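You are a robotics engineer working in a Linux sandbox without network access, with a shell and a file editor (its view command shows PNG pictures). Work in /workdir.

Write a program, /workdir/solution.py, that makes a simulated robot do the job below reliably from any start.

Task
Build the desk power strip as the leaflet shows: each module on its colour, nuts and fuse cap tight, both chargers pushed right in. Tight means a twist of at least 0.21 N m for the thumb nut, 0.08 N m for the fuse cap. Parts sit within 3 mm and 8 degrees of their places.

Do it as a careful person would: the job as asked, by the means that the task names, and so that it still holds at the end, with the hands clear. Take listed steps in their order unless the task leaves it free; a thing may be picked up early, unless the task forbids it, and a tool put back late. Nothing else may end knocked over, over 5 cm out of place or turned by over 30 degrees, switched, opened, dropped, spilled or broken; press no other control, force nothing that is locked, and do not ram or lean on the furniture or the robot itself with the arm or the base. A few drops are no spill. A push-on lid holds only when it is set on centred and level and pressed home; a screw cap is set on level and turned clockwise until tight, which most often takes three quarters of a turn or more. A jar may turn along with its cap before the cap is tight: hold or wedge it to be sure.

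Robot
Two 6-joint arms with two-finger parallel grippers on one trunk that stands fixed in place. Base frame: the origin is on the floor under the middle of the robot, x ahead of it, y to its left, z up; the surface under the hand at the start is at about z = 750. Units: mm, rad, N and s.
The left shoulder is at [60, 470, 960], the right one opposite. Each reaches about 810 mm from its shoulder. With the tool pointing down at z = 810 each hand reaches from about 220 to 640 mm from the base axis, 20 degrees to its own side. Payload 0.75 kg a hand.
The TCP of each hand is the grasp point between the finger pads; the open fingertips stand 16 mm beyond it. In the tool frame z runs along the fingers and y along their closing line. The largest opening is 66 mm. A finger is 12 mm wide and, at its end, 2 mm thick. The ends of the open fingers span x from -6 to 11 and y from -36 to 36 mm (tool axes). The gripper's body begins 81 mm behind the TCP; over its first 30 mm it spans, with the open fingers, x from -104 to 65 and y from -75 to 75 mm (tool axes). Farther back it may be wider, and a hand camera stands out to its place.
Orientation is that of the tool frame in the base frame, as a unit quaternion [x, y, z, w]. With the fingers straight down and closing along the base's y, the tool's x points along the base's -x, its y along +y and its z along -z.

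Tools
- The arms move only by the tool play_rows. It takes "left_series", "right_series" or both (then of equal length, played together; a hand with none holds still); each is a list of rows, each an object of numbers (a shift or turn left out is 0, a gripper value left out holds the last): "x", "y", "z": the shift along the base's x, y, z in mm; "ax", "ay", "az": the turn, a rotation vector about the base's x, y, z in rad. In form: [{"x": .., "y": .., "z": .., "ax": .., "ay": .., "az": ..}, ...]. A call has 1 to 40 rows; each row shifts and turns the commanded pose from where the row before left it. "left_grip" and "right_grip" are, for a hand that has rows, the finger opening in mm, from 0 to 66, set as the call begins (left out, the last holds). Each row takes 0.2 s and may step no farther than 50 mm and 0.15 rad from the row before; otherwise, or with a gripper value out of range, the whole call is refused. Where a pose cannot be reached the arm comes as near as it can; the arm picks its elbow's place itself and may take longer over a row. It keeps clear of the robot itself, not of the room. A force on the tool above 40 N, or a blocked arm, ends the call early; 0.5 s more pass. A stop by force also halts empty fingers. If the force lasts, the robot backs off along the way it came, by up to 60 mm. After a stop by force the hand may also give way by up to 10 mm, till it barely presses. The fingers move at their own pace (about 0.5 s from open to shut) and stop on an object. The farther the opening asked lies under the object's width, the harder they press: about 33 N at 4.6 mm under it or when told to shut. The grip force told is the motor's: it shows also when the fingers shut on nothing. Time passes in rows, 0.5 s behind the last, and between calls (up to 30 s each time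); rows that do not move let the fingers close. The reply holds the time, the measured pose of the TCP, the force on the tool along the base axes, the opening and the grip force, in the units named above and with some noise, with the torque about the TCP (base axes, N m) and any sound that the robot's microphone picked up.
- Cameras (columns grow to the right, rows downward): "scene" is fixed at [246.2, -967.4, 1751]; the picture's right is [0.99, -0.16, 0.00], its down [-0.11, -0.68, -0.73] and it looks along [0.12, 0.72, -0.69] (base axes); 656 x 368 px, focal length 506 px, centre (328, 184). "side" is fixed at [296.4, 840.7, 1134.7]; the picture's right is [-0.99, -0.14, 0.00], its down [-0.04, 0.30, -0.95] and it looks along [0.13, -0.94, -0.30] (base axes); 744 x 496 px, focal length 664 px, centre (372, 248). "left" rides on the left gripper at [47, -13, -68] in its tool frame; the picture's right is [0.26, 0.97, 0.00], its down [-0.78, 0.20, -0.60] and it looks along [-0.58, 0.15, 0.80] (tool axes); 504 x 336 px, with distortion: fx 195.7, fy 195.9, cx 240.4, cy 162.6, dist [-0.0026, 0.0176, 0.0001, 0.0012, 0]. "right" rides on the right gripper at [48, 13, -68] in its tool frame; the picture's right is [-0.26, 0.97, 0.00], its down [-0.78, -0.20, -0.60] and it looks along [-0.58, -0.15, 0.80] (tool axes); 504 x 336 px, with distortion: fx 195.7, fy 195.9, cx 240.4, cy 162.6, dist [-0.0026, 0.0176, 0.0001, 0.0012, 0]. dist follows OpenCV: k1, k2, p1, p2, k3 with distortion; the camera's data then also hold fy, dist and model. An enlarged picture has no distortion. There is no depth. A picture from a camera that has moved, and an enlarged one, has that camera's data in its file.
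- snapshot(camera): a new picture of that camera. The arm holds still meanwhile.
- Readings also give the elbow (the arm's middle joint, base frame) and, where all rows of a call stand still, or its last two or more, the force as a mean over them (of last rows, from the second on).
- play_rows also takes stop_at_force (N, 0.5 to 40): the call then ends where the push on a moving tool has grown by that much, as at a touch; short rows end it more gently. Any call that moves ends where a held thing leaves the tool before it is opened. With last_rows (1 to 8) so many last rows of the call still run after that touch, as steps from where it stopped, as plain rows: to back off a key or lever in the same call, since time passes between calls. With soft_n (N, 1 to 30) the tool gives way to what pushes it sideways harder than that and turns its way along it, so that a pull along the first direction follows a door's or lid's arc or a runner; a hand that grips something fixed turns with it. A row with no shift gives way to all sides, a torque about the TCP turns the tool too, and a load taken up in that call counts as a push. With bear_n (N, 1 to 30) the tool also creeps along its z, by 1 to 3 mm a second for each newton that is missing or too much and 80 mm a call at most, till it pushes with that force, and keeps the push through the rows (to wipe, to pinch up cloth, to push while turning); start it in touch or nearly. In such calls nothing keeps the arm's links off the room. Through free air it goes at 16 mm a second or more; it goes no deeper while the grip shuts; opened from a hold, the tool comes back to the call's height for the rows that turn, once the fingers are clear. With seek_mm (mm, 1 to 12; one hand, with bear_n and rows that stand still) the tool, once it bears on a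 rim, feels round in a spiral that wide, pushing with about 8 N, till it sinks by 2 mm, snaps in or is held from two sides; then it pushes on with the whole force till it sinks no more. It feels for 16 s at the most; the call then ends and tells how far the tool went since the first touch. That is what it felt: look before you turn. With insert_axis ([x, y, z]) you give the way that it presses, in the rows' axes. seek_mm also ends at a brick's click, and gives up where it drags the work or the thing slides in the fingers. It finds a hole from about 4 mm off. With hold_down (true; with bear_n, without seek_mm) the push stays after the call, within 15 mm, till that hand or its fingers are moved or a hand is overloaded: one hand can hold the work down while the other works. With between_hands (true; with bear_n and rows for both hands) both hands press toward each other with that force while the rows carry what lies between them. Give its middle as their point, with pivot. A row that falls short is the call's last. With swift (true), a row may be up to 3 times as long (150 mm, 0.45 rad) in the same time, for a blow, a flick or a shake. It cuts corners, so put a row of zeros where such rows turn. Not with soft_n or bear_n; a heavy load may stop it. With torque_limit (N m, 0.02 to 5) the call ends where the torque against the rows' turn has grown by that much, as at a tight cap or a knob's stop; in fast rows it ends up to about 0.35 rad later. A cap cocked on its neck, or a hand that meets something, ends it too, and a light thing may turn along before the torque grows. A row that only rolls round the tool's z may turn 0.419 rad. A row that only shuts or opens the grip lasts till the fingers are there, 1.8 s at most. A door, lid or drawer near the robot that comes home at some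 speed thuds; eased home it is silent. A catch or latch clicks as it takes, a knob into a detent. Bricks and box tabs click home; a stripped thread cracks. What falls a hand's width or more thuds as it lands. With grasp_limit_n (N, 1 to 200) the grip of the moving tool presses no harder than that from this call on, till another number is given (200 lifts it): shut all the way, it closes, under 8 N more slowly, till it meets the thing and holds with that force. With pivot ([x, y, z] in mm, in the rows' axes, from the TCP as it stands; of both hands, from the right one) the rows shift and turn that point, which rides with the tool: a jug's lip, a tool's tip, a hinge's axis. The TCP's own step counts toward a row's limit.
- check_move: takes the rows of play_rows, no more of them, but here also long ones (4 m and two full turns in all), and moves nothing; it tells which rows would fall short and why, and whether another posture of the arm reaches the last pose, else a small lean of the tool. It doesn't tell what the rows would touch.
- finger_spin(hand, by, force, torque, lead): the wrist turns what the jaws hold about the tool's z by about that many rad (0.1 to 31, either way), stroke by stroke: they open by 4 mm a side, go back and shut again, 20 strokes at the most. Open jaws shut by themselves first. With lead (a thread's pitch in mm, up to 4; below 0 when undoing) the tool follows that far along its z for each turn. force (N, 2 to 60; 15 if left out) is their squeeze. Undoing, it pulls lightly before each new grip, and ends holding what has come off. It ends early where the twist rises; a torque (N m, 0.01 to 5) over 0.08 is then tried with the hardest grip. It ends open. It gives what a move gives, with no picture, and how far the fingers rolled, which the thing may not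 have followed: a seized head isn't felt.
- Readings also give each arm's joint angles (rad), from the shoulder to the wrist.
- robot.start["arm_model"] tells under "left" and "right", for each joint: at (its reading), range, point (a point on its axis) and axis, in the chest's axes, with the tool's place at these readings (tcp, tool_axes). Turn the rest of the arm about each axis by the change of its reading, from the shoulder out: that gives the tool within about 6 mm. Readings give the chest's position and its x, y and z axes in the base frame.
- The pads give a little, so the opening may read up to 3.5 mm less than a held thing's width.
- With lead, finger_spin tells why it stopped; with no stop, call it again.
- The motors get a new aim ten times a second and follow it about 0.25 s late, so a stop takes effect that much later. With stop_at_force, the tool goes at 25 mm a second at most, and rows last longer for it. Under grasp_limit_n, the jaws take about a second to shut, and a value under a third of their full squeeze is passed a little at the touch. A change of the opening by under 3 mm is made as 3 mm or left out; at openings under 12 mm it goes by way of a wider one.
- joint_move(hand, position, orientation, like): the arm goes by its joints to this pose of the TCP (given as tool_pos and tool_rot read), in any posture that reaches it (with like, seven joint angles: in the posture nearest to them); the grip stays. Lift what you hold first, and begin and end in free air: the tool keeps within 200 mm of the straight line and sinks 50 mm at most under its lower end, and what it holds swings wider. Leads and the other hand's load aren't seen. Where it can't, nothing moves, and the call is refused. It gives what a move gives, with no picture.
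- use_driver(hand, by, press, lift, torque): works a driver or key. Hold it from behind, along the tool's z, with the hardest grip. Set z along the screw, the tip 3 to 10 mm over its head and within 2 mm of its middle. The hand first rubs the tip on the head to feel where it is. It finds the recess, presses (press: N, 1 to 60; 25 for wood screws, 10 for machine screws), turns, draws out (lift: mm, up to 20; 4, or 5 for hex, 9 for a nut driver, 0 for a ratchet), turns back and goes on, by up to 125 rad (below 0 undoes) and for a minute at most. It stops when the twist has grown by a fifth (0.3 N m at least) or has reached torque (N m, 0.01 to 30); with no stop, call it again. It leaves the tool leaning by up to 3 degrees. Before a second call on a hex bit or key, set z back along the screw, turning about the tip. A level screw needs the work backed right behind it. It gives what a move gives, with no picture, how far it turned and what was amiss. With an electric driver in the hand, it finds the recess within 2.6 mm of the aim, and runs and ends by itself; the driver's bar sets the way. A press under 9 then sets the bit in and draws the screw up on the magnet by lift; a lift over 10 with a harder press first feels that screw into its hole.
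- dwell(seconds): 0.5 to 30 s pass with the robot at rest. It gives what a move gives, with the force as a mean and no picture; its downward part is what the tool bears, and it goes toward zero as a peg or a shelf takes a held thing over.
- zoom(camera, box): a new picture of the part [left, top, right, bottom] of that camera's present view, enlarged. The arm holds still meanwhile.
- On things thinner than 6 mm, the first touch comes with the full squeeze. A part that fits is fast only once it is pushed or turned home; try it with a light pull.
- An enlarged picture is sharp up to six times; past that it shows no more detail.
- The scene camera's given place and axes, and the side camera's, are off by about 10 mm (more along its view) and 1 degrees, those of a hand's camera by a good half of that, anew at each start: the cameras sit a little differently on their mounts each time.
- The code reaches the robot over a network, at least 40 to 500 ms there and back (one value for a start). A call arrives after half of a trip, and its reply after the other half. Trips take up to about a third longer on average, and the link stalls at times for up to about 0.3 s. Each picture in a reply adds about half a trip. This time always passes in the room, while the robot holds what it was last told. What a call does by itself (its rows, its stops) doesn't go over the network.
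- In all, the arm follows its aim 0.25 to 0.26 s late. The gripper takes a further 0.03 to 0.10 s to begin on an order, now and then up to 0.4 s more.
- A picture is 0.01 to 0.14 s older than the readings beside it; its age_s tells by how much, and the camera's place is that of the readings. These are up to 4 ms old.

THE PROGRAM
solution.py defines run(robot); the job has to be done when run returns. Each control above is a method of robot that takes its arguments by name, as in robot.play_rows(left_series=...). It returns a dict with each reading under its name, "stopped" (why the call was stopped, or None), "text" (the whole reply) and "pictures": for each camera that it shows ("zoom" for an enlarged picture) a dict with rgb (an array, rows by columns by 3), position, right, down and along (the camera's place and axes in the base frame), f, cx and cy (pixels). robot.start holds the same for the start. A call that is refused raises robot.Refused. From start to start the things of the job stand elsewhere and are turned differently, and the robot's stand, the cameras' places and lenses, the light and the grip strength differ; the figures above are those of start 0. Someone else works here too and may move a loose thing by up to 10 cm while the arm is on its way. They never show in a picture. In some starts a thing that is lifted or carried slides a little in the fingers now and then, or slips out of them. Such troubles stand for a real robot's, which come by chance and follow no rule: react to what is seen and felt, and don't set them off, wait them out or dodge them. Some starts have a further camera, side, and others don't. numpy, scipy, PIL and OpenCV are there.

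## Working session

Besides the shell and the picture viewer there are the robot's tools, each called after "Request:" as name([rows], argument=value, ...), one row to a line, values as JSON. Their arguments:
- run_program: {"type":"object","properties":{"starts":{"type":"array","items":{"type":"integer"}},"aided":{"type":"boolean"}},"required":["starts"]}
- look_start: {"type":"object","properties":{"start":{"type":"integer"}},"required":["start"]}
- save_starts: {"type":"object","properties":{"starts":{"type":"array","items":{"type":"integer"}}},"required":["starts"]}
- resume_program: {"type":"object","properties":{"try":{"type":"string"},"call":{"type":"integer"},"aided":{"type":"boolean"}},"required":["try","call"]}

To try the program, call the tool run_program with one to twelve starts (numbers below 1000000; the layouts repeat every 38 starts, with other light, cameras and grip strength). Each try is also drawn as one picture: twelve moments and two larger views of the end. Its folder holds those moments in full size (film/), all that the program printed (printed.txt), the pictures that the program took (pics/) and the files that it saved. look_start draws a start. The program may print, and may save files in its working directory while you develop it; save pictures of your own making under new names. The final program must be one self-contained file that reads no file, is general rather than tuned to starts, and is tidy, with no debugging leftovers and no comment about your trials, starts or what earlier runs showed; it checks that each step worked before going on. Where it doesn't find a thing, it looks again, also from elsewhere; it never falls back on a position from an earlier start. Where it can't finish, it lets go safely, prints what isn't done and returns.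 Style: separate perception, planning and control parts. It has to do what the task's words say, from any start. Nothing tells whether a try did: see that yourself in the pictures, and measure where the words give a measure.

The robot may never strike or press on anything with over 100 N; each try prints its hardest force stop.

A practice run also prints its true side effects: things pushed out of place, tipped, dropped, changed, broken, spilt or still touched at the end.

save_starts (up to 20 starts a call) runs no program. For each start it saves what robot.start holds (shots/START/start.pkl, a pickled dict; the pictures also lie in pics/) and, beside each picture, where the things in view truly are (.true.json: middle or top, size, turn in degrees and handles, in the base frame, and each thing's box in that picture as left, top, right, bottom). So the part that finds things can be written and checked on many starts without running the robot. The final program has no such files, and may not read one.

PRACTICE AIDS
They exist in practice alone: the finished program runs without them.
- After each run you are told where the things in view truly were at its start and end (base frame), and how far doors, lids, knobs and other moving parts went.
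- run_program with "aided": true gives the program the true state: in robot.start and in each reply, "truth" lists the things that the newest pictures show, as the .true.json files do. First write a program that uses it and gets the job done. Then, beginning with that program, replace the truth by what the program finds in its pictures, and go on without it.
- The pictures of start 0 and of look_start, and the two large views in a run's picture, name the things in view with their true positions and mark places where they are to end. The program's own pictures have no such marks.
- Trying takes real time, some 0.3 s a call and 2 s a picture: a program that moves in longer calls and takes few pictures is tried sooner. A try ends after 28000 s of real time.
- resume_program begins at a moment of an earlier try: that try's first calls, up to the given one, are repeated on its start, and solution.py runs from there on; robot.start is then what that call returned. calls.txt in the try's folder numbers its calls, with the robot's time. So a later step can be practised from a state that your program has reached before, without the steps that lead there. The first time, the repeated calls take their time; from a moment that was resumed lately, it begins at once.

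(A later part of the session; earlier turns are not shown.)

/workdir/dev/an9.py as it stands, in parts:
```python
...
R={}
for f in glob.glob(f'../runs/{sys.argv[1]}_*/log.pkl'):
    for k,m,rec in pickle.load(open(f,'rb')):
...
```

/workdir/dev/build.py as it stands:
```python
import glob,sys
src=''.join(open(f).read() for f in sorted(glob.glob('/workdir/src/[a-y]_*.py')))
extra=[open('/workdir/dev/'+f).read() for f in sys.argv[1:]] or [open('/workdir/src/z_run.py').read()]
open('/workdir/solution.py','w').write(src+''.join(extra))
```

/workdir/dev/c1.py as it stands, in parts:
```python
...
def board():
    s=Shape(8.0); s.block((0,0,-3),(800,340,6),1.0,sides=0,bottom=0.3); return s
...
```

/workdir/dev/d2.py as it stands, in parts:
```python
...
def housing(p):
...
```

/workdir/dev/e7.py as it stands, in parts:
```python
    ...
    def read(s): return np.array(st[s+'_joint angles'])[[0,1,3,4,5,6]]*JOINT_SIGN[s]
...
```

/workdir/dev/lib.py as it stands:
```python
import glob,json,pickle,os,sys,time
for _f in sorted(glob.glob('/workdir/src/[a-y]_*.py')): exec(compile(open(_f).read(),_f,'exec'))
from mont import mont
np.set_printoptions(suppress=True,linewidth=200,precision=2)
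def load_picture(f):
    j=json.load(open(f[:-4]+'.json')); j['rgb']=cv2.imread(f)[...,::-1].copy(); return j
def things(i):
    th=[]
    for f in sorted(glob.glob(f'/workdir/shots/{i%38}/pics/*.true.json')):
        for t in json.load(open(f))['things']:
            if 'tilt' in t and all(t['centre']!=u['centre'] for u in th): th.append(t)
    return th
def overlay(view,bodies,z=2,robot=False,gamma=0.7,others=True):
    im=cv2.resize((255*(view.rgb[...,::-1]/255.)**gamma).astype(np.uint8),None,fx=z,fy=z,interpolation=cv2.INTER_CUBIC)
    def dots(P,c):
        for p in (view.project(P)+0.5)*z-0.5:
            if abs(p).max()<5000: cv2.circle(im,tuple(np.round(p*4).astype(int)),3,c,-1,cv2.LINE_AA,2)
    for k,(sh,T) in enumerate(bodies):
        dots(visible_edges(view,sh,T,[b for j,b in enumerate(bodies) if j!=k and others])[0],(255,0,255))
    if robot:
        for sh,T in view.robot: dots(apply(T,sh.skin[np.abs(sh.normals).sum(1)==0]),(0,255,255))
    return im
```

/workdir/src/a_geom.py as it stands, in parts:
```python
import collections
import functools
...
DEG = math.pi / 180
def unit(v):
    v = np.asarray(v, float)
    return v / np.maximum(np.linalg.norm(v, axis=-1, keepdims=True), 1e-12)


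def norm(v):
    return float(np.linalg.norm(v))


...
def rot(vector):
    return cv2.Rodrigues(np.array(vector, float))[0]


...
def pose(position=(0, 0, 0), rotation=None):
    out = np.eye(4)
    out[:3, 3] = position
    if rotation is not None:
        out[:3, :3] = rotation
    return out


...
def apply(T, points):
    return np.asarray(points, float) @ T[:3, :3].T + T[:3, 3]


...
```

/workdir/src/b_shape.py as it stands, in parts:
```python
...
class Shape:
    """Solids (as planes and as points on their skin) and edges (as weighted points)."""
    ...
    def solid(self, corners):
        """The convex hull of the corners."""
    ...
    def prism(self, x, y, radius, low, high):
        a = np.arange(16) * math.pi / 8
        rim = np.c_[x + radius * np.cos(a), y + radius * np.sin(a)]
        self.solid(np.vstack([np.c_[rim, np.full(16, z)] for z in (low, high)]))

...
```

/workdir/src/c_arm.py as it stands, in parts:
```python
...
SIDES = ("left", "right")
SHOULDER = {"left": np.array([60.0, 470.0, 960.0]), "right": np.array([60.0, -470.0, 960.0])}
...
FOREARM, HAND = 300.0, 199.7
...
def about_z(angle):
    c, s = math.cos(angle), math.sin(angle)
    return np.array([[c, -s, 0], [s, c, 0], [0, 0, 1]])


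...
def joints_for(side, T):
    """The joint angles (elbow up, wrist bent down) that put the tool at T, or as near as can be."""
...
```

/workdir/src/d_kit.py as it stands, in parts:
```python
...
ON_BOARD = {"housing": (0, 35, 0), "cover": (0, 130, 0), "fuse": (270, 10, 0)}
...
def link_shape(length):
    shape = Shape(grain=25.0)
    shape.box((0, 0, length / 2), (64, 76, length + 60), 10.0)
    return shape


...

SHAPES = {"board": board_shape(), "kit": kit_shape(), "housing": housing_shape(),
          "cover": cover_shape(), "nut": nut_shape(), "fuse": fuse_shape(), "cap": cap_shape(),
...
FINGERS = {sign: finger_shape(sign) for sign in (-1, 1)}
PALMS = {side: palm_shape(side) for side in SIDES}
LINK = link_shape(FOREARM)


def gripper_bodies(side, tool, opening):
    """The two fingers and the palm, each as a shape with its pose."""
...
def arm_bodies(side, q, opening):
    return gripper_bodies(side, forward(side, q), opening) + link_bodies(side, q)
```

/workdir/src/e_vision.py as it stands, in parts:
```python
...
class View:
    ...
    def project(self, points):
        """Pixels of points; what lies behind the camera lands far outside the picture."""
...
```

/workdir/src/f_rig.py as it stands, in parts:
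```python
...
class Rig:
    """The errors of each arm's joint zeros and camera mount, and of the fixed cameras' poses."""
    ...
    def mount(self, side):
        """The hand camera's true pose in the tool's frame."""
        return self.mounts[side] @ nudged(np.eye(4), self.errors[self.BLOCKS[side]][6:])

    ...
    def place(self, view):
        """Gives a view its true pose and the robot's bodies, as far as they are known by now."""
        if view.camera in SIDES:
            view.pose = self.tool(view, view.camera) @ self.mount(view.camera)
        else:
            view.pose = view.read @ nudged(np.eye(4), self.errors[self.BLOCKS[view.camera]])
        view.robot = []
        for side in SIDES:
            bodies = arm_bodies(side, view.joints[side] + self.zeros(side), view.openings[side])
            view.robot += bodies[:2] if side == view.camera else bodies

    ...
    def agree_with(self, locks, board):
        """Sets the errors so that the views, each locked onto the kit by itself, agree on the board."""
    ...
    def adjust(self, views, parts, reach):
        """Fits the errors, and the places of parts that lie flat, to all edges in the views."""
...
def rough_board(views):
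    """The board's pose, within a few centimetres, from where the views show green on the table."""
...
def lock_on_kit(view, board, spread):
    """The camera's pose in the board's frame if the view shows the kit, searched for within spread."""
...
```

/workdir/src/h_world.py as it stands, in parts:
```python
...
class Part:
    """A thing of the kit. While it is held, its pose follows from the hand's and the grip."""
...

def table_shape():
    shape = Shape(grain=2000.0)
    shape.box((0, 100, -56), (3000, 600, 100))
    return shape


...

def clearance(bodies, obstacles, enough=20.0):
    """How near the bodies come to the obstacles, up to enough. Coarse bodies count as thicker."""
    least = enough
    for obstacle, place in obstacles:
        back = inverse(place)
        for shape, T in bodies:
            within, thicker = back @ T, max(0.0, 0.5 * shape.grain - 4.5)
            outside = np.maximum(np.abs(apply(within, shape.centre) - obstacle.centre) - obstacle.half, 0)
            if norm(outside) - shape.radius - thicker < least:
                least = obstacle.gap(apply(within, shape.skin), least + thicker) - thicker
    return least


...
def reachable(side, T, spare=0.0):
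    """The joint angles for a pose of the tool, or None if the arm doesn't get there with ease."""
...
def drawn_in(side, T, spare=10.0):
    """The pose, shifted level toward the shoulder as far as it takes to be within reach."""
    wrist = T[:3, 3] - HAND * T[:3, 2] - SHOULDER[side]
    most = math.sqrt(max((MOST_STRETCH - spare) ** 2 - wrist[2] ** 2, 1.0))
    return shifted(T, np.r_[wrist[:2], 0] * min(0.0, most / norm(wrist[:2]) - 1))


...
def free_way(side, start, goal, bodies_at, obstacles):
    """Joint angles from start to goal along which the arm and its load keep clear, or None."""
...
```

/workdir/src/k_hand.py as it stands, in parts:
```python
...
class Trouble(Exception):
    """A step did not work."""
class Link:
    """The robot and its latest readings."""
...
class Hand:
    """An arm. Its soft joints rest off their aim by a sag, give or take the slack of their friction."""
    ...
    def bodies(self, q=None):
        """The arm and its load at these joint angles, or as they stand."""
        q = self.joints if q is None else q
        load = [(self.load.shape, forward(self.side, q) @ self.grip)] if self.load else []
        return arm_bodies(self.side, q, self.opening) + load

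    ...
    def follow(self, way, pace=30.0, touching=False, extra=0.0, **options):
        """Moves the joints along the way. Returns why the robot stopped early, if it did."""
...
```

View /workdir/dev/m.png

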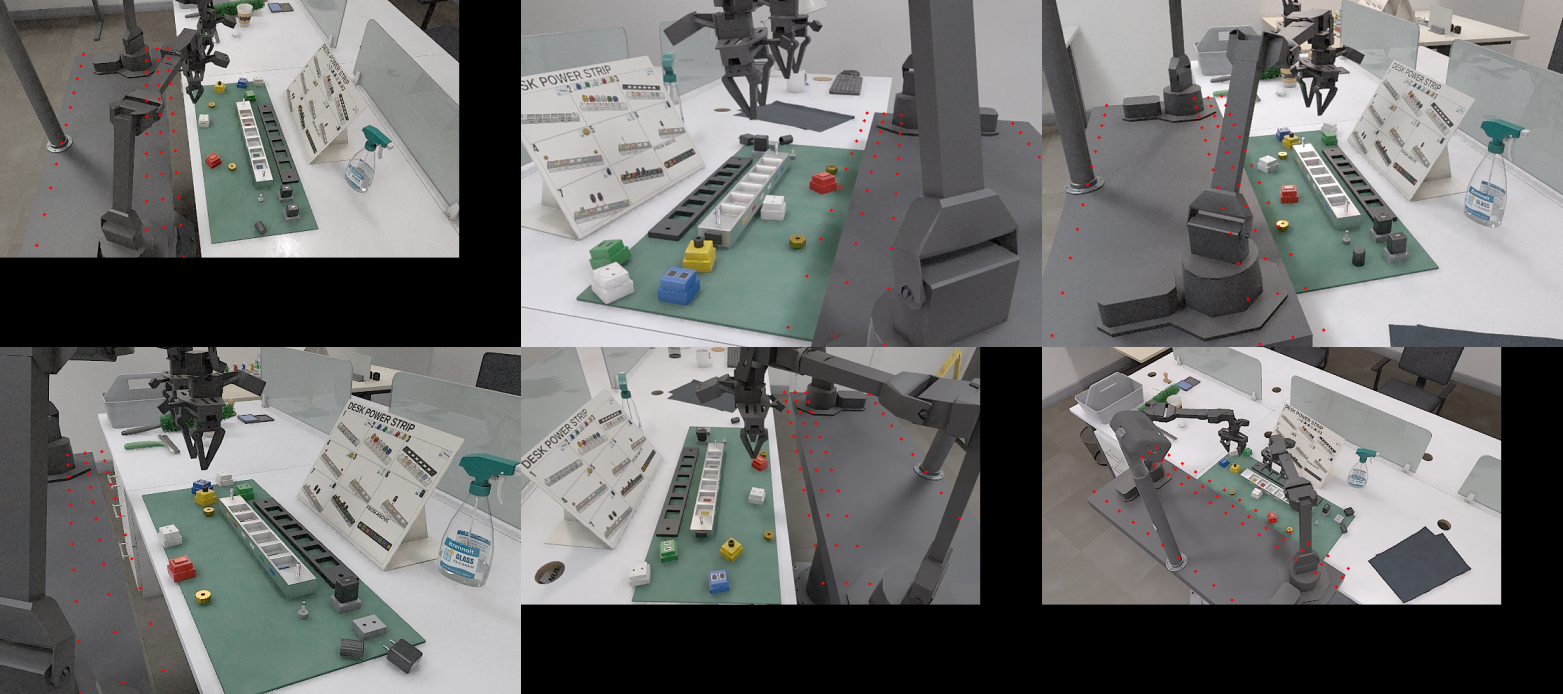

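```bash
cd /workdir
python3 - <<'E'
s=open('src/d_kit.py').read()
s=s.replace('''SHAPES = {"board"''','''def trunk_shape():
    """The plate that the arms stand on, and its post."""
    shape = Shape(grain=400.0)
    shape.box((-30, 0, 805), (420, 1220, 60))
    shape.prism(-200, 0, 45, 835, 1400)
    return shape


def foot_shape():
    """The base of an arm, about its shoulder."""
    shape = Shape(grain=400.0)
    shape.prism(0, 0, 80, -127, 30)
    return shape


SHAPES = {"board"''').replace("LINK = link_shape(FOREARM)\n",'''LINK = link_shape(FOREARM)
TRUNK = (trunk_shape(), np.eye(4))
FEET = {side: (foot_shape(), pose(SHOULDER[side])) for side in SIDES}
''')
open('src/d_kit.py','w').write(s)
s=open('src/f_rig.py').read()
s=s.replace("        view.robot = []\n        for side","        view.robot = [TRUNK, *FEET.values()]\n        for side")
open('src/f_rig.py','w').write(s)
s=open('src/h_world.py').read()
a=s.index('def table_shape'); b=s.index('def clearance')
s=s[:a]+'''def slab(*corners):
    """The solid between two heights, each given as (z, least x, most x, least y, most y)."""
    shape = Shape(grain=4000.0)
    shape.solid([(x, y, z) for z, *ends in corners for x in ends[:2] for y in ends[2:]])
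    return shape


# In the board's frame: the table, the room left to the leaflet and to what stands beside it,
# and the room in which the loose parts lie.
TABLE = slab((-100, -1500, 1500, -190, 900), (-6, -1500, 1500, -190, 900))
LEAFLET = slab((-6, -300, 200, 215, 900), (270, -300, 200, 345, 900))
BACKDROP = slab((-6, -1500, 1500, 315, 900), (400, -1500, 1500, 315, 900))
UNEXPLORED = slab((-6, -560, 560, -190, 300), (75, -560, 560, -190, 300))


'''+s[b:]
open('src/h_world.py','w').write(s)
E
cat > src/m_cell.py <<'E'


# ======================================================================================
# The work cell: both hands, the cameras, and what is known of the room.
# ======================================================================================

DOWN = np.diag([-1.0, 1.0, -1.0])
OPEN = 66.0
OTHER = {"left": "right", "right": "left"}
OUTWARD = {"left": 1, "right": -1}


def attitude(side, target, roll=0.0, lean=0.0, sideways=0.0):
    """The tool's rotation: down, rolled, then leaned away from the shoulder and to the side."""
    heading = math.atan2(*(target - SHOULDER[side])[1::-1])
    return about_z(heading) @ rot((sideways, -lean, 0)) @ about_z(roll) @ DOWN


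def watching(mount, target, distance, rotation):
    """The tool's pose from which its camera sees the target just beyond the fingertips."""
    eye = mount[:3, 3]
    return pose(target - rotation @ (eye + distance * unit((12, 0, 22) - eye)), rotation)


class Cell:
    def __init__(self, robot):
        self.link = Link(robot)
        self.rig = Rig(robot.start)
        self.hands = {side: Hand(side, self.link, self.rig) for side in SIDES}
        self.fixed_cameras = [name for name in ("scene", "side") if name in robot.start["pictures"]]
        self.first_views = [self.rig.view(picture, name, robot.start)
                            for name, picture in robot.start["pictures"].items() if name in Rig.BLOCKS]
        self.frames = {view.camera: view for view in self.first_views}
        self.board, self.housing = Part("board"), Part("housing")
        self.parts = []
        self.explored = False

    def of_kind(self, kind):
        return [part for part in self.parts if part.kind == kind]

    def holder(self, part):
        return next((hand for hand in self.hands.values() if hand.load is part), None)

    def things(self, *but):
        """The bodies of the kit where they are, but for these parts."""
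        for hand in self.hands.values():
            if hand.load:
                hand.load.pose = hand.pose @ hand.grip
        return [part.body for part in [self.board, self.housing] + self.parts
                if part.pose is not None and part not in but]

    def room(self, side):
        """What a hand must keep clear of besides the kit and the other arm."""
        shapes = (TABLE, LEAFLET, BACKDROP) + (() if self.explored else (UNEXPLORED,))
        return [(shape, self.board.pose) for shape in shapes] + [TRUNK, FEET[OTHER[side]]]

    def obstacles(self, hand, *but):
        other = self.hands[OTHER[hand.side]]
        return (self.room(hand.side) + self.things(hand.load, *but)
                + arm_bodies(other.side, other.joints, other.opening))

    def travel(self, hand, goal, **options):
        """Takes a hand through free air to a pose."""
        way = free_way(hand.side, hand.joints, joints_for(hand.side, goal), hand.bodies, self.obstacles(hand))
        if way is None:
            raise Trouble(f"no free way for the {hand.side} hand")
        stopped = hand.follow(way, 30.0 if hand.load else 42.0, **options)
        if stopped:
            raise Trouble(f"the {hand.side} hand was stopped on its way: {stopped}")

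    def park(self, hand):
        """Takes a hand out of the other's way."""
        goal = pose((340, OUTWARD[hand.side] * 490, 1010), DOWN)
        if norm(hand.pose[:3, 3] - goal[:3, 3]) > 30:
            self.travel(hand, goal)

    def picture(self, camera, points=None):
        """A new view from a camera: the whole of it, or enlarged to take in the points."""
        if points is None:
            picture = self.link.call("snapshot", camera=camera)["pictures"][camera]
        else:
            frame = copy.copy(self.frames[camera])
            if camera in SIDES:
                frame.pose = self.hands[camera].pose @ self.rig.mount(camera)
            else:
                self.rig.place(frame)
            pixels = np.clip(frame.project(points), 0, frame.size)
            size = frame.size * np.clip((np.ptp(pixels, axis=0) / frame.size).max(), 1 / 6, 1)
            corner = np.clip((pixels.min(0) + pixels.max(0) - size) / 2, 0, frame.size - size)
            box = [int(edge) for edge in np.r_[corner, corner + size]]
            picture = self.link.call("zoom", camera=camera, box=box)["pictures"]["zoom"]
        return self.rig.view(picture, camera, self.link.readings)


def around(point, radius):
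    """Six points that span a ball."""
    return point + radius * np.vstack([np.eye(3), -np.eye(3)])
E
cat > src/n_survey.py <<'E'


# ======================================================================================
# The survey: look at the board from many sides and learn what the readings are off by.
# ======================================================================================

# Where to look (along the board toward the hand's own end, across it), from how far,
# and the tool's roll, lean and sideways lean in degrees.
SURVEY = ((120, 20, 320, 0, -10, 0), (330, 60, 290, 45, 0, 0), (330, 60, 260, -55, 15, 0),
          (220, 60, 230, -110, 10, 20), (60, -70, 270, -70, 0, 0), (20, 35, 270, 0, 40, 0),
          (-30, -50, 280, 50, 15, 0), (110, 35, 220, 105, 20, -20), (300, 70, 250, 100, -10, 10),
          (170, 35, 210, 10, 0, -25), (150, 35, 220, -30, 30, 25))


def survey(cell):
    """Calibrates the rig on the board and the housing, and returns the views that were taken."""
    rig, locks, views = cell.rig, [], []
    cell.board.pose = rough_board(cell.first_views)

    def lock(view):
        sure = sum(other.camera == view.camera for other, _ in locks) > 2 or view.camera not in SIDES
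        found = lock_on_kit(view, cell.board.pose, (4 if sure else 9) * DEG)
        if found is not None:
            locks.append((view, found))
            cell.board.pose = rig.agree_with(locks, cell.board.pose)

    for view in sorted(cell.first_views, key=lambda view: view.camera in SIDES):
        lock(view)
    for side in ("right", "left"):
        hand, sign = cell.hands[side], OUTWARD[side]
        cell.park(cell.hands[OTHER[side]])
        for along, across, distance, roll, lean, sideways in SURVEY:
            target = apply(cell.board.pose, (-sign * along, across, 20))
            rotation = attitude(side, target, sign * roll * DEG, lean * DEG, sign * sideways * DEG)
            goal = drawn_in(side, watching(rig.mount(side), target, distance, rotation), 25.0)
            q = reachable(side, goal)
            if q is not None and clearance(hand.bodies(q), cell.obstacles(hand)) > 15:
                cell.travel(hand, goal)
                views.append(cell.picture(side))
                lock(views[-1])
        if sum(view.camera == side for view, _ in locks) < 5:
            raise Trouble(f"the {side} hand's camera did not make out the board")
    cell.park(cell.hands["left"])
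    corners = [(x, y, 0) for x in (-500, 500) for y in (-200, 240)]
    for camera in cell.fixed_cameras:
        views.append(cell.picture(camera, apply(cell.board.pose, corners)))
        lock(views[-1])
    cell.housing.pose = cell.board.pose @ pose(ON_BOARD["housing"])
    for reach in (7, 5, 3.5, 2.5, 2.5):
        support = rig.adjust(views, [cell.board, cell.housing], reach)
    if support < 0.5:
        raise Trouble("the pictures do not agree on the board")
    return views
E
sed -i 's/^import collections/import collections\nimport copy/' src/a_geom.py
cat > dev/harness.py <<'E'


# ---- development harness
import pickle,os,sys,time,traceback
np.set_printoptions(suppress=True,linewidth=200,precision=2)
class Spy:
    def __init__(s,robot):
        s._r=robot; s.start=robot.start; s.Refused=robot.Refused; s.n=0; s.pics=0; s.f=open('log.pkl','ab'); s.truth={}; s.last=None; s.note(robot.start)
    def note(s,o):
        if o.get('truth'): s.last=o['truth']
    def __getattr__(s,name):
        if name.startswith('_'): raise AttributeError(name)
        def call(**k):
            o=getattr(s._r,name)(**k); s.n+=1; s.note(o)
            e={a:b for a,b in o.items() if a!='pictures'}; e['call']=(name,k); e['n']=s.n
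            e['pictures']={c:{a:b for a,b in p.items() if a!='rgb'} for c,p in o.get('pictures',{}).items()}
            pickle.dump(e,s.f); s.f.flush(); return o
        return call
LOG=open('dev.txt','a')
def log(*a): print(*a,file=LOG,flush=True)
class _P(pickle.Pickler):
    def persistent_id(s,o):
        if isinstance(o,Spy): return 'robot'
        if isinstance(o,Shape):
            for k,v in ALLSHAPES.items():
                if v is o: return k
            raise KeyError('shape')
        if isinstance(o,type) and o.__name__ in CLASSES and o is globals().get(o.__name__): return 'class '+o.__name__
    def reducer_override(s,o):
        if isinstance(o,View): o.__dict__.pop('smooth',None)
        return NotImplemented
class _U(pickle.Unpickler):
    def persistent_load(s,k): return s.robot if k=='robot' else globals()[k[6:]] if k.startswith('class ') else ALLSHAPES[k]
CLASSES={k for k,v in list(globals().items()) if isinstance(v,type) and v.__module__==Cell.__module__}
ALLSHAPES={**SHAPES,'f-':FINGERS[-1],'f+':FINGERS[1],'pl':PALMS['left'],'pr':PALMS['right'],'link':LINK,'trunk':TRUNK[0],'fl':FEET['left'][0],'fr':FEET['right'][0]}
def save(name,obj):
    with open(name+'.pkl','wb') as f: _P(f).dump(obj)
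def load(path,robot=None):
    u=_U(open(path,'rb')); u.robot=robot; return u.load()
E
cat > dev/x1.py <<'E'
def run(robot):
    spy=Spy(robot); cell=Cell(spy); t0=time.process_time()
    views=survey(cell)
    save('survey',(cell,views,spy.n)); print('calls',spy.n,'views',len(views),'cpu %.0f'%(time.process_time()-t0))
E
cat >> dev/lib.py <<'E'
exec(open('/workdir/dev/harness.py').read().replace("LOG=open('dev.txt','a')","LOG=sys.stdout"))
def calls(run):
    f=open(run+'/log.pkl','rb'); out=[]
    while True:
        try: out.append(pickle.load(f))
        except Exception: return out
E
python3 dev/build.py harness.py x1.py
```

```text
(no output)
```

Request:
run_program(starts=[12,16,5,37])

```text
start 12: the program ran to its end; ended at 86 s after 41 calls; force stops 0; side effects: none; picture: runs/016_start12/film.png
truly, at the start (base frame, mm): strip housing middle [444.0, 45.0, 788.0], turned -91.0 degrees; fuse module middle [436.0, 319.0, 780.0], turned -45.0 degrees; switch module middle [256.0, -2.0, 774.0], turned -40.0 degrees; socket module middle [493.0, 408.0, 773.0], turned 141.0 degrees; socket module middle [248.0, 130.0, 773.0], turned 123.0 degrees; charging module middle [526.0, 305.0, 773.0], turned 43.0 degrees; network module middle [419.0, 448.0, 772.0], turned -20.0 degrees; cover frame middle [538.0, 39.0, 762.0], turned -91.0 degrees; fuse middle [412.0, -228.0, 772.0], turned -91.0 degrees; thumb nut middle [263.0, 203.0, 764.0], turned 120.0 degrees; phone charger middle [497.0, -230.0, 785.0], turned -91.0 degrees; thumb nut middle [384.0, -24.0, 764.0], turned -91.0 degrees; phone charger middle [495.0, -305.0, 785.0], turned -91.0 degrees; fuse cap middle [409.0, -320.0, 769.0], turned 129.0 degrees; green parts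 board middle [408.0, 42.0, 761.0], turned -91.0 degrees
truly, at the end (base frame, mm): strip housing middle [444.0, 45.0, 788.0], turned -91.0 degrees; fuse module middle [436.0, 319.0, 780.0], turned -45.0 degrees; switch module middle [256.0, -2.0, 774.0], turned -40.0 degrees; socket module middle [493.0, 408.0, 773.0], turned 141.0 degrees; socket module middle [248.0, 130.0, 773.0], turned 123.0 degrees; charging module middle [526.0, 305.0, 773.0], turned 43.0 degrees; network module middle [419.0, 448.0, 772.0], turned -20.0 degrees; cover frame middle [538.0, 39.0, 762.0], turned -91.0 degrees; fuse middle [412.0, -228.0, 772.0], turned -91.0 degrees; thumb nut middle [263.0, 203.0, 764.0], turned 120.0 degrees; phone charger middle [497.0, -230.0, 785.0], turned -91.0 degrees; thumb nut middle [384.0, -24.0, 764.0], turned -91.0 degrees; phone charger middle [495.0, -305.0, 785.0], turned -91.0 degrees; fuse cap middle [409.0, -320.0, 769.0], turned 129.0 degrees; cloth middle [521.0, -685.0, 752.0], its own corners [[391.0, -490.0, 751.0], [440.0, -504.0, 751.0], [745.0, -710.0, 751.0], [731.0, -628.0, 751.0]], 54% lying open
truly, parts that move: spray trigger turns from 0 (shut) to 19 (open) degrees: -0 at the start, -0 to -0 on the way, -0 at the end
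calls 41 views 20 cpu 5

start 16: the program ran to its end; ended at 76 s after 43 calls; force stops 0; side effects: none; picture: runs/016_start16/film.png
truly, at the start (base frame, mm): strip housing middle [579.0, 106.0, 788.0], turned -89.0 degrees; fuse module middle [486.0, 430.0, 780.0], turned -164.0 degrees; switch module middle [419.0, 8.0, 774.0], turned 70.0 degrees; socket module middle [620.0, 463.0, 773.0], turned 48.0 degrees; socket module middle [421.0, 142.0, 773.0], turned -50.0 degrees; charging module middle [636.0, 373.0, 773.0], turned -89.0 degrees; network module middle [551.0, 452.0, 773.0], turned -85.0 degrees; cover frame middle [674.0, 103.0, 762.0], turned -89.0 degrees; fuse middle [556.0, -168.0, 772.0], turned -89.0 degrees; thumb nut middle [428.0, 349.0, 764.0], turned -123.0 degrees; phone charger middle [643.0, -203.0, 777.0], turned 90.0 degrees; thumb nut middle [393.0, -82.0, 764.0], turned 98.0 degrees; phone charger middle [642.0, -243.0, 785.0], turned -90.0 degrees; fuse cap middle [546.0, -276.0, 769.0], turned -168.0 degrees; green parts board middle [544.0, 102.0, 761.0], turned -89.0 degrees
truly, at the end (base frame, mm): strip housing middle [579.0, 106.0, 788.0], turned -89.0 degrees; fuse module middle [486.0, 430.0, 780.0], turned -164.0 degrees; switch module middle [419.0, 8.0, 774.0], turned 70.0 degrees; socket module middle [620.0, 463.0, 773.0], turned 48.0 degrees; socket module middle [421.0, 142.0, 773.0], turned -50.0 degrees; charging module middle [636.0, 373.0, 773.0], turned -89.0 degrees; network module middle [551.0, 452.0, 773.0], turned -85.0 degrees; cover frame middle [674.0, 103.0, 762.0], turned -89.0 degrees; fuse middle [556.0, -168.0, 772.0], turned -89.0 degrees; thumb nut middle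 [428.0, 349.0, 764.0], turned -123.0 degrees; phone charger middle [643.0, -203.0, 777.0], turned 90.0 degrees; thumb nut middle [393.0, -82.0, 764.0], turned 98.0 degrees; phone charger middle [642.0, -243.0, 785.0], turned -90.0 degrees; fuse cap middle [546.0, -276.0, 769.0], turned -168.0 degrees; cloth middle [671.0, -635.0, 752.0], its own corners [[541.0, -440.0, 751.0], [590.0, -454.0, 751.0], [895.0, -660.0, 751.0], [881.0, -578.0, 751.0]], 54% lying open
truly, parts that move: spray trigger turns from 0 (shut) to 19 (open) degrees: -0 at the start, -0 to -0 on the way, -0 at the end
calls 43 views 21 cpu 5

start 5: the program ran to its end; ended at 89 s after 41 calls; force stops 0; side effects: none; picture: runs/016_start5/film.png
truly, at the start (base frame, mm): strip housing middle [392.0, -76.0, 788.0], turned -90.0 degrees; fuse module middle [394.0, 197.0, 780.0], turned -169.0 degrees; switch module middle [256.0, -160.0, 774.0], turned -39.0 degrees; socket module middle [486.0, 295.0, 773.0], turned -123.0 degrees; socket module middle [328.0, -7.0, 773.0], turned 6.0 degrees; charging module middle [534.0, 227.0, 772.0], turned 82.0 degrees; network module middle [391.0, 279.0, 773.0], turned 88.0 degrees; cover frame middle [487.0, -80.0, 762.0], turned -90.0 degrees; fuse middle [366.0, -349.0, 772.0], turned -90.0 degrees; thumb nut middle [258.0, 102.0, 764.0], turned 151.0 degrees; phone charger middle [451.0, -350.0, 785.0], turned -90.0 degrees; thumb nut middle [252.0, -267.0, 764.0], turned -98.0 degrees; phone charger middle [523.0, -447.0, 769.0], turned -14.0 degrees; fuse cap middle [413.0, -473.0, 768.0], turned 141.0 degrees; green parts board middle [357.0, -79.0, 761.0], turned -90.0 degrees; leaflet middle [692.0, -53.0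, 883.0], turned -99.0 degrees
truly, at the end (base frame, mm): strip housing middle [392.0, -76.0, 788.0], turned -90.0 degrees; fuse module middle [394.0, 197.0, 780.0], turned -169.0 degrees; switch module middle [256.0, -160.0, 774.0], turned -39.0 degrees; socket module middle [486.0, 295.0, 773.0], turned -123.0 degrees; socket module middle [328.0, -7.0, 773.0], turned 6.0 degrees; charging module middle [534.0, 227.0, 772.0], turned 82.0 degrees; network module middle [391.0, 279.0, 773.0], turned 88.0 degrees; cover frame middle [487.0, -80.0, 762.0], turned -90.0 degrees; fuse middle [366.0, -349.0, 772.0], turned -90.0 degrees; thumb nut middle [258.0, 102.0, 764.0], turned 151.0 degrees; phone charger middle [451.0, -350.0, 785.0], turned -90.0 degrees; thumb nut middle [252.0, -267.0, 764.0], turned -98.0 degrees; phone charger middle [523.0, -447.0, 769.0], turned -14.0 degrees; fuse cap middle [413.0, -473.0, 768.0], turned 141.0 degrees; paper ball middle [480.0, 711.0, 766.0], turned -90.0 degrees; spray head middle [716.0, -386.0, 884.0], turned -71.0 degrees
truly, parts that move: spray trigger turns from 0 (shut) to 19 (open) degrees: -0 at the start, -0 to -0 on the way, -0 at the end
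calls 41 views 20 cpu 5

start 37: the program ran to its end; ended at 91 s after 41 calls; force stops 0; side effects: none; picture: runs/016_start37/film.png
truly, at the start (base frame, mm): strip housing middle [489.0, -8.0, 788.0], turned -91.0 degrees; fuse module middle [469.0, 259.0, 780.0], turned -95.0 degrees; switch module middle [395.0, -17.0, 774.0], turned 179.0 degrees; socket module middle [517.0, 328.0, 773.0], turned 126.0 degrees; socket module middle [400.0, 97.0, 773.0], turned -64.0 degrees; charging module middle [554.0, 257.0, 773.0], turned -91.0 degrees; network module middle [442.0, 346.0, 773.0], turned -162.0 degrees; cover frame middle [598.0, -17.0, 762.0], turned -89.0 degrees; thumb nut middle [346.0, 179.0, 764.0], turned -110.0 degrees; phone charger middle [544.0, -283.0, 785.0], turned -91.0 degrees; thumb nut middle [326.0, -140.0, 764.0], turned -126.0 degrees; phone charger middle [482.0, -416.0, 768.0], turned -91.0 degrees; fuse cap middle [421.0, -372.0, 769.0], turned 41.0 degrees; green parts board middle [454.0, -11.0, 761.0], turned -91.0 degrees
truly, at the end (base frame, mm): strip housing middle [489.0, -8.0, 788.0], turned -91.0 degrees; fuse module middle [469.0, 259.0, 780.0], turned -95.0 degrees; switch module middle [395.0, -17.0, 774.0], turned 179.0 degrees; socket module middle [517.0, 328.0, 773.0], turned 126.0 degrees; socket module middle [400.0, 97.0, 773.0], turned -64.0 degrees; charging module middle [554.0, 257.0, 773.0], turned -91.0 degrees; network module middle [442.0, 346.0, 773.0], turned -162.0 degrees; cover frame middle [598.0, -17.0, 762.0], turned -89.0 degrees; fuse middle [459.0, -281.0, 772.0], turned -91.0 degrees; thumb nut middle [346.0, 179.0, 764.0], turned -110.0 degrees;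 phone charger middle [544.0, -283.0, 785.0], turned -91.0 degrees; thumb nut middle [326.0, -140.0, 764.0], turned -126.0 degrees; phone charger middle [482.0, -416.0, 768.0], turned -91.0 degrees; fuse cap middle [421.0, -372.0, 769.0], turned 41.0 degrees; cloth middle [571.0, -735.0, 752.0], its own corners [[441.0, -540.0, 751.0], [490.0, -554.0, 751.0], [795.0, -760.0, 751.0], [781.0, -678.0, 751.0]], 54% lying open
calls 41 views 20 cpu 5
```

```bash
cd /workdir; ls; ls src dev runs; wc -l src/*.py dev/*.py
```

```text
dev
pics
runs
shots
solution.py
src
start0
dev:
an9.py
build.py
c1.py
c2.py
c3.py
c4.py
c5.py
c6.py
c7.py
cal.pkl
cal2.pkl
core.py
d1.py
d2.py
d3.py
dims.py
e1.py
e10.py
e2.py
e3.py
e4.py
e5.py
e6.py
e7.py
e8.py
e9.py
harness.py
lib.py
m.png
m2.png
mont.py
old_shape.py
plot.py
scenes0.png
scenes1.png
scenes2.png
scenes3.png
t1.py
t2.py
tr.py
x1.py
xlib.py

runs:
003_start1
004_start1
005_start1
006_start0
006_start8
007_start0
007_start18
008_start0
008_start12
008_start18
008_start29
008_start7
008_start8
009_start0
009_start8
010_start8
011_start12
011_start8
012_start8
013_start0
014_start12
014_start8
015_start8
016_start12
016_start16
016_start37
016_start5

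src:
a_geom.py
b_shape.py
c_arm.py
d_kit.py
e_vision.py
f_rig.py
h_world.py
k_hand.py
m_cell.py
n_survey.py
    99 src/a_geom.py
   153 src/b_shape.py
    65 src/c_arm.py
   207 src/d_kit.py
   191 src/e_vision.py
   167 src/f_rig.py
   108 src/h_world.py
   123 src/k_hand.py
    97 src/m_cell.py
    53 src/n_survey.py
     9 dev/an9.py
     4 dev/build.py
    57 dev/c1.py
    41 dev/c2.py
    30 dev/c3.py
    14 dev/c4.py
    10 dev/c5.py
     9 dev/c6.py
    17 dev/c7.py
     4 dev/core.py
    31 dev/d1.py
    49 dev/d2.py
    33 dev/d3.py
    86 dev/dims.py
    34 dev/e1.py
    40 dev/e10.py
    17 dev/e2.py
    43 dev/e3.py
    28 dev/e4.py
    20 dev/e5.py
    29 dev/e6.py
    27 dev/e7.py
    11 dev/e8.py
    39 dev/e9.py
    39 dev/harness.py
    28 dev/lib.py
    14 dev/mont.py
   106 dev/old_shape.py
    11 dev/plot.py
    18 dev/t1.py
    11 dev/t2.py
     7 dev/tr.py
     4 dev/x1.py
    40 dev/xlib.py
  2223 total
```

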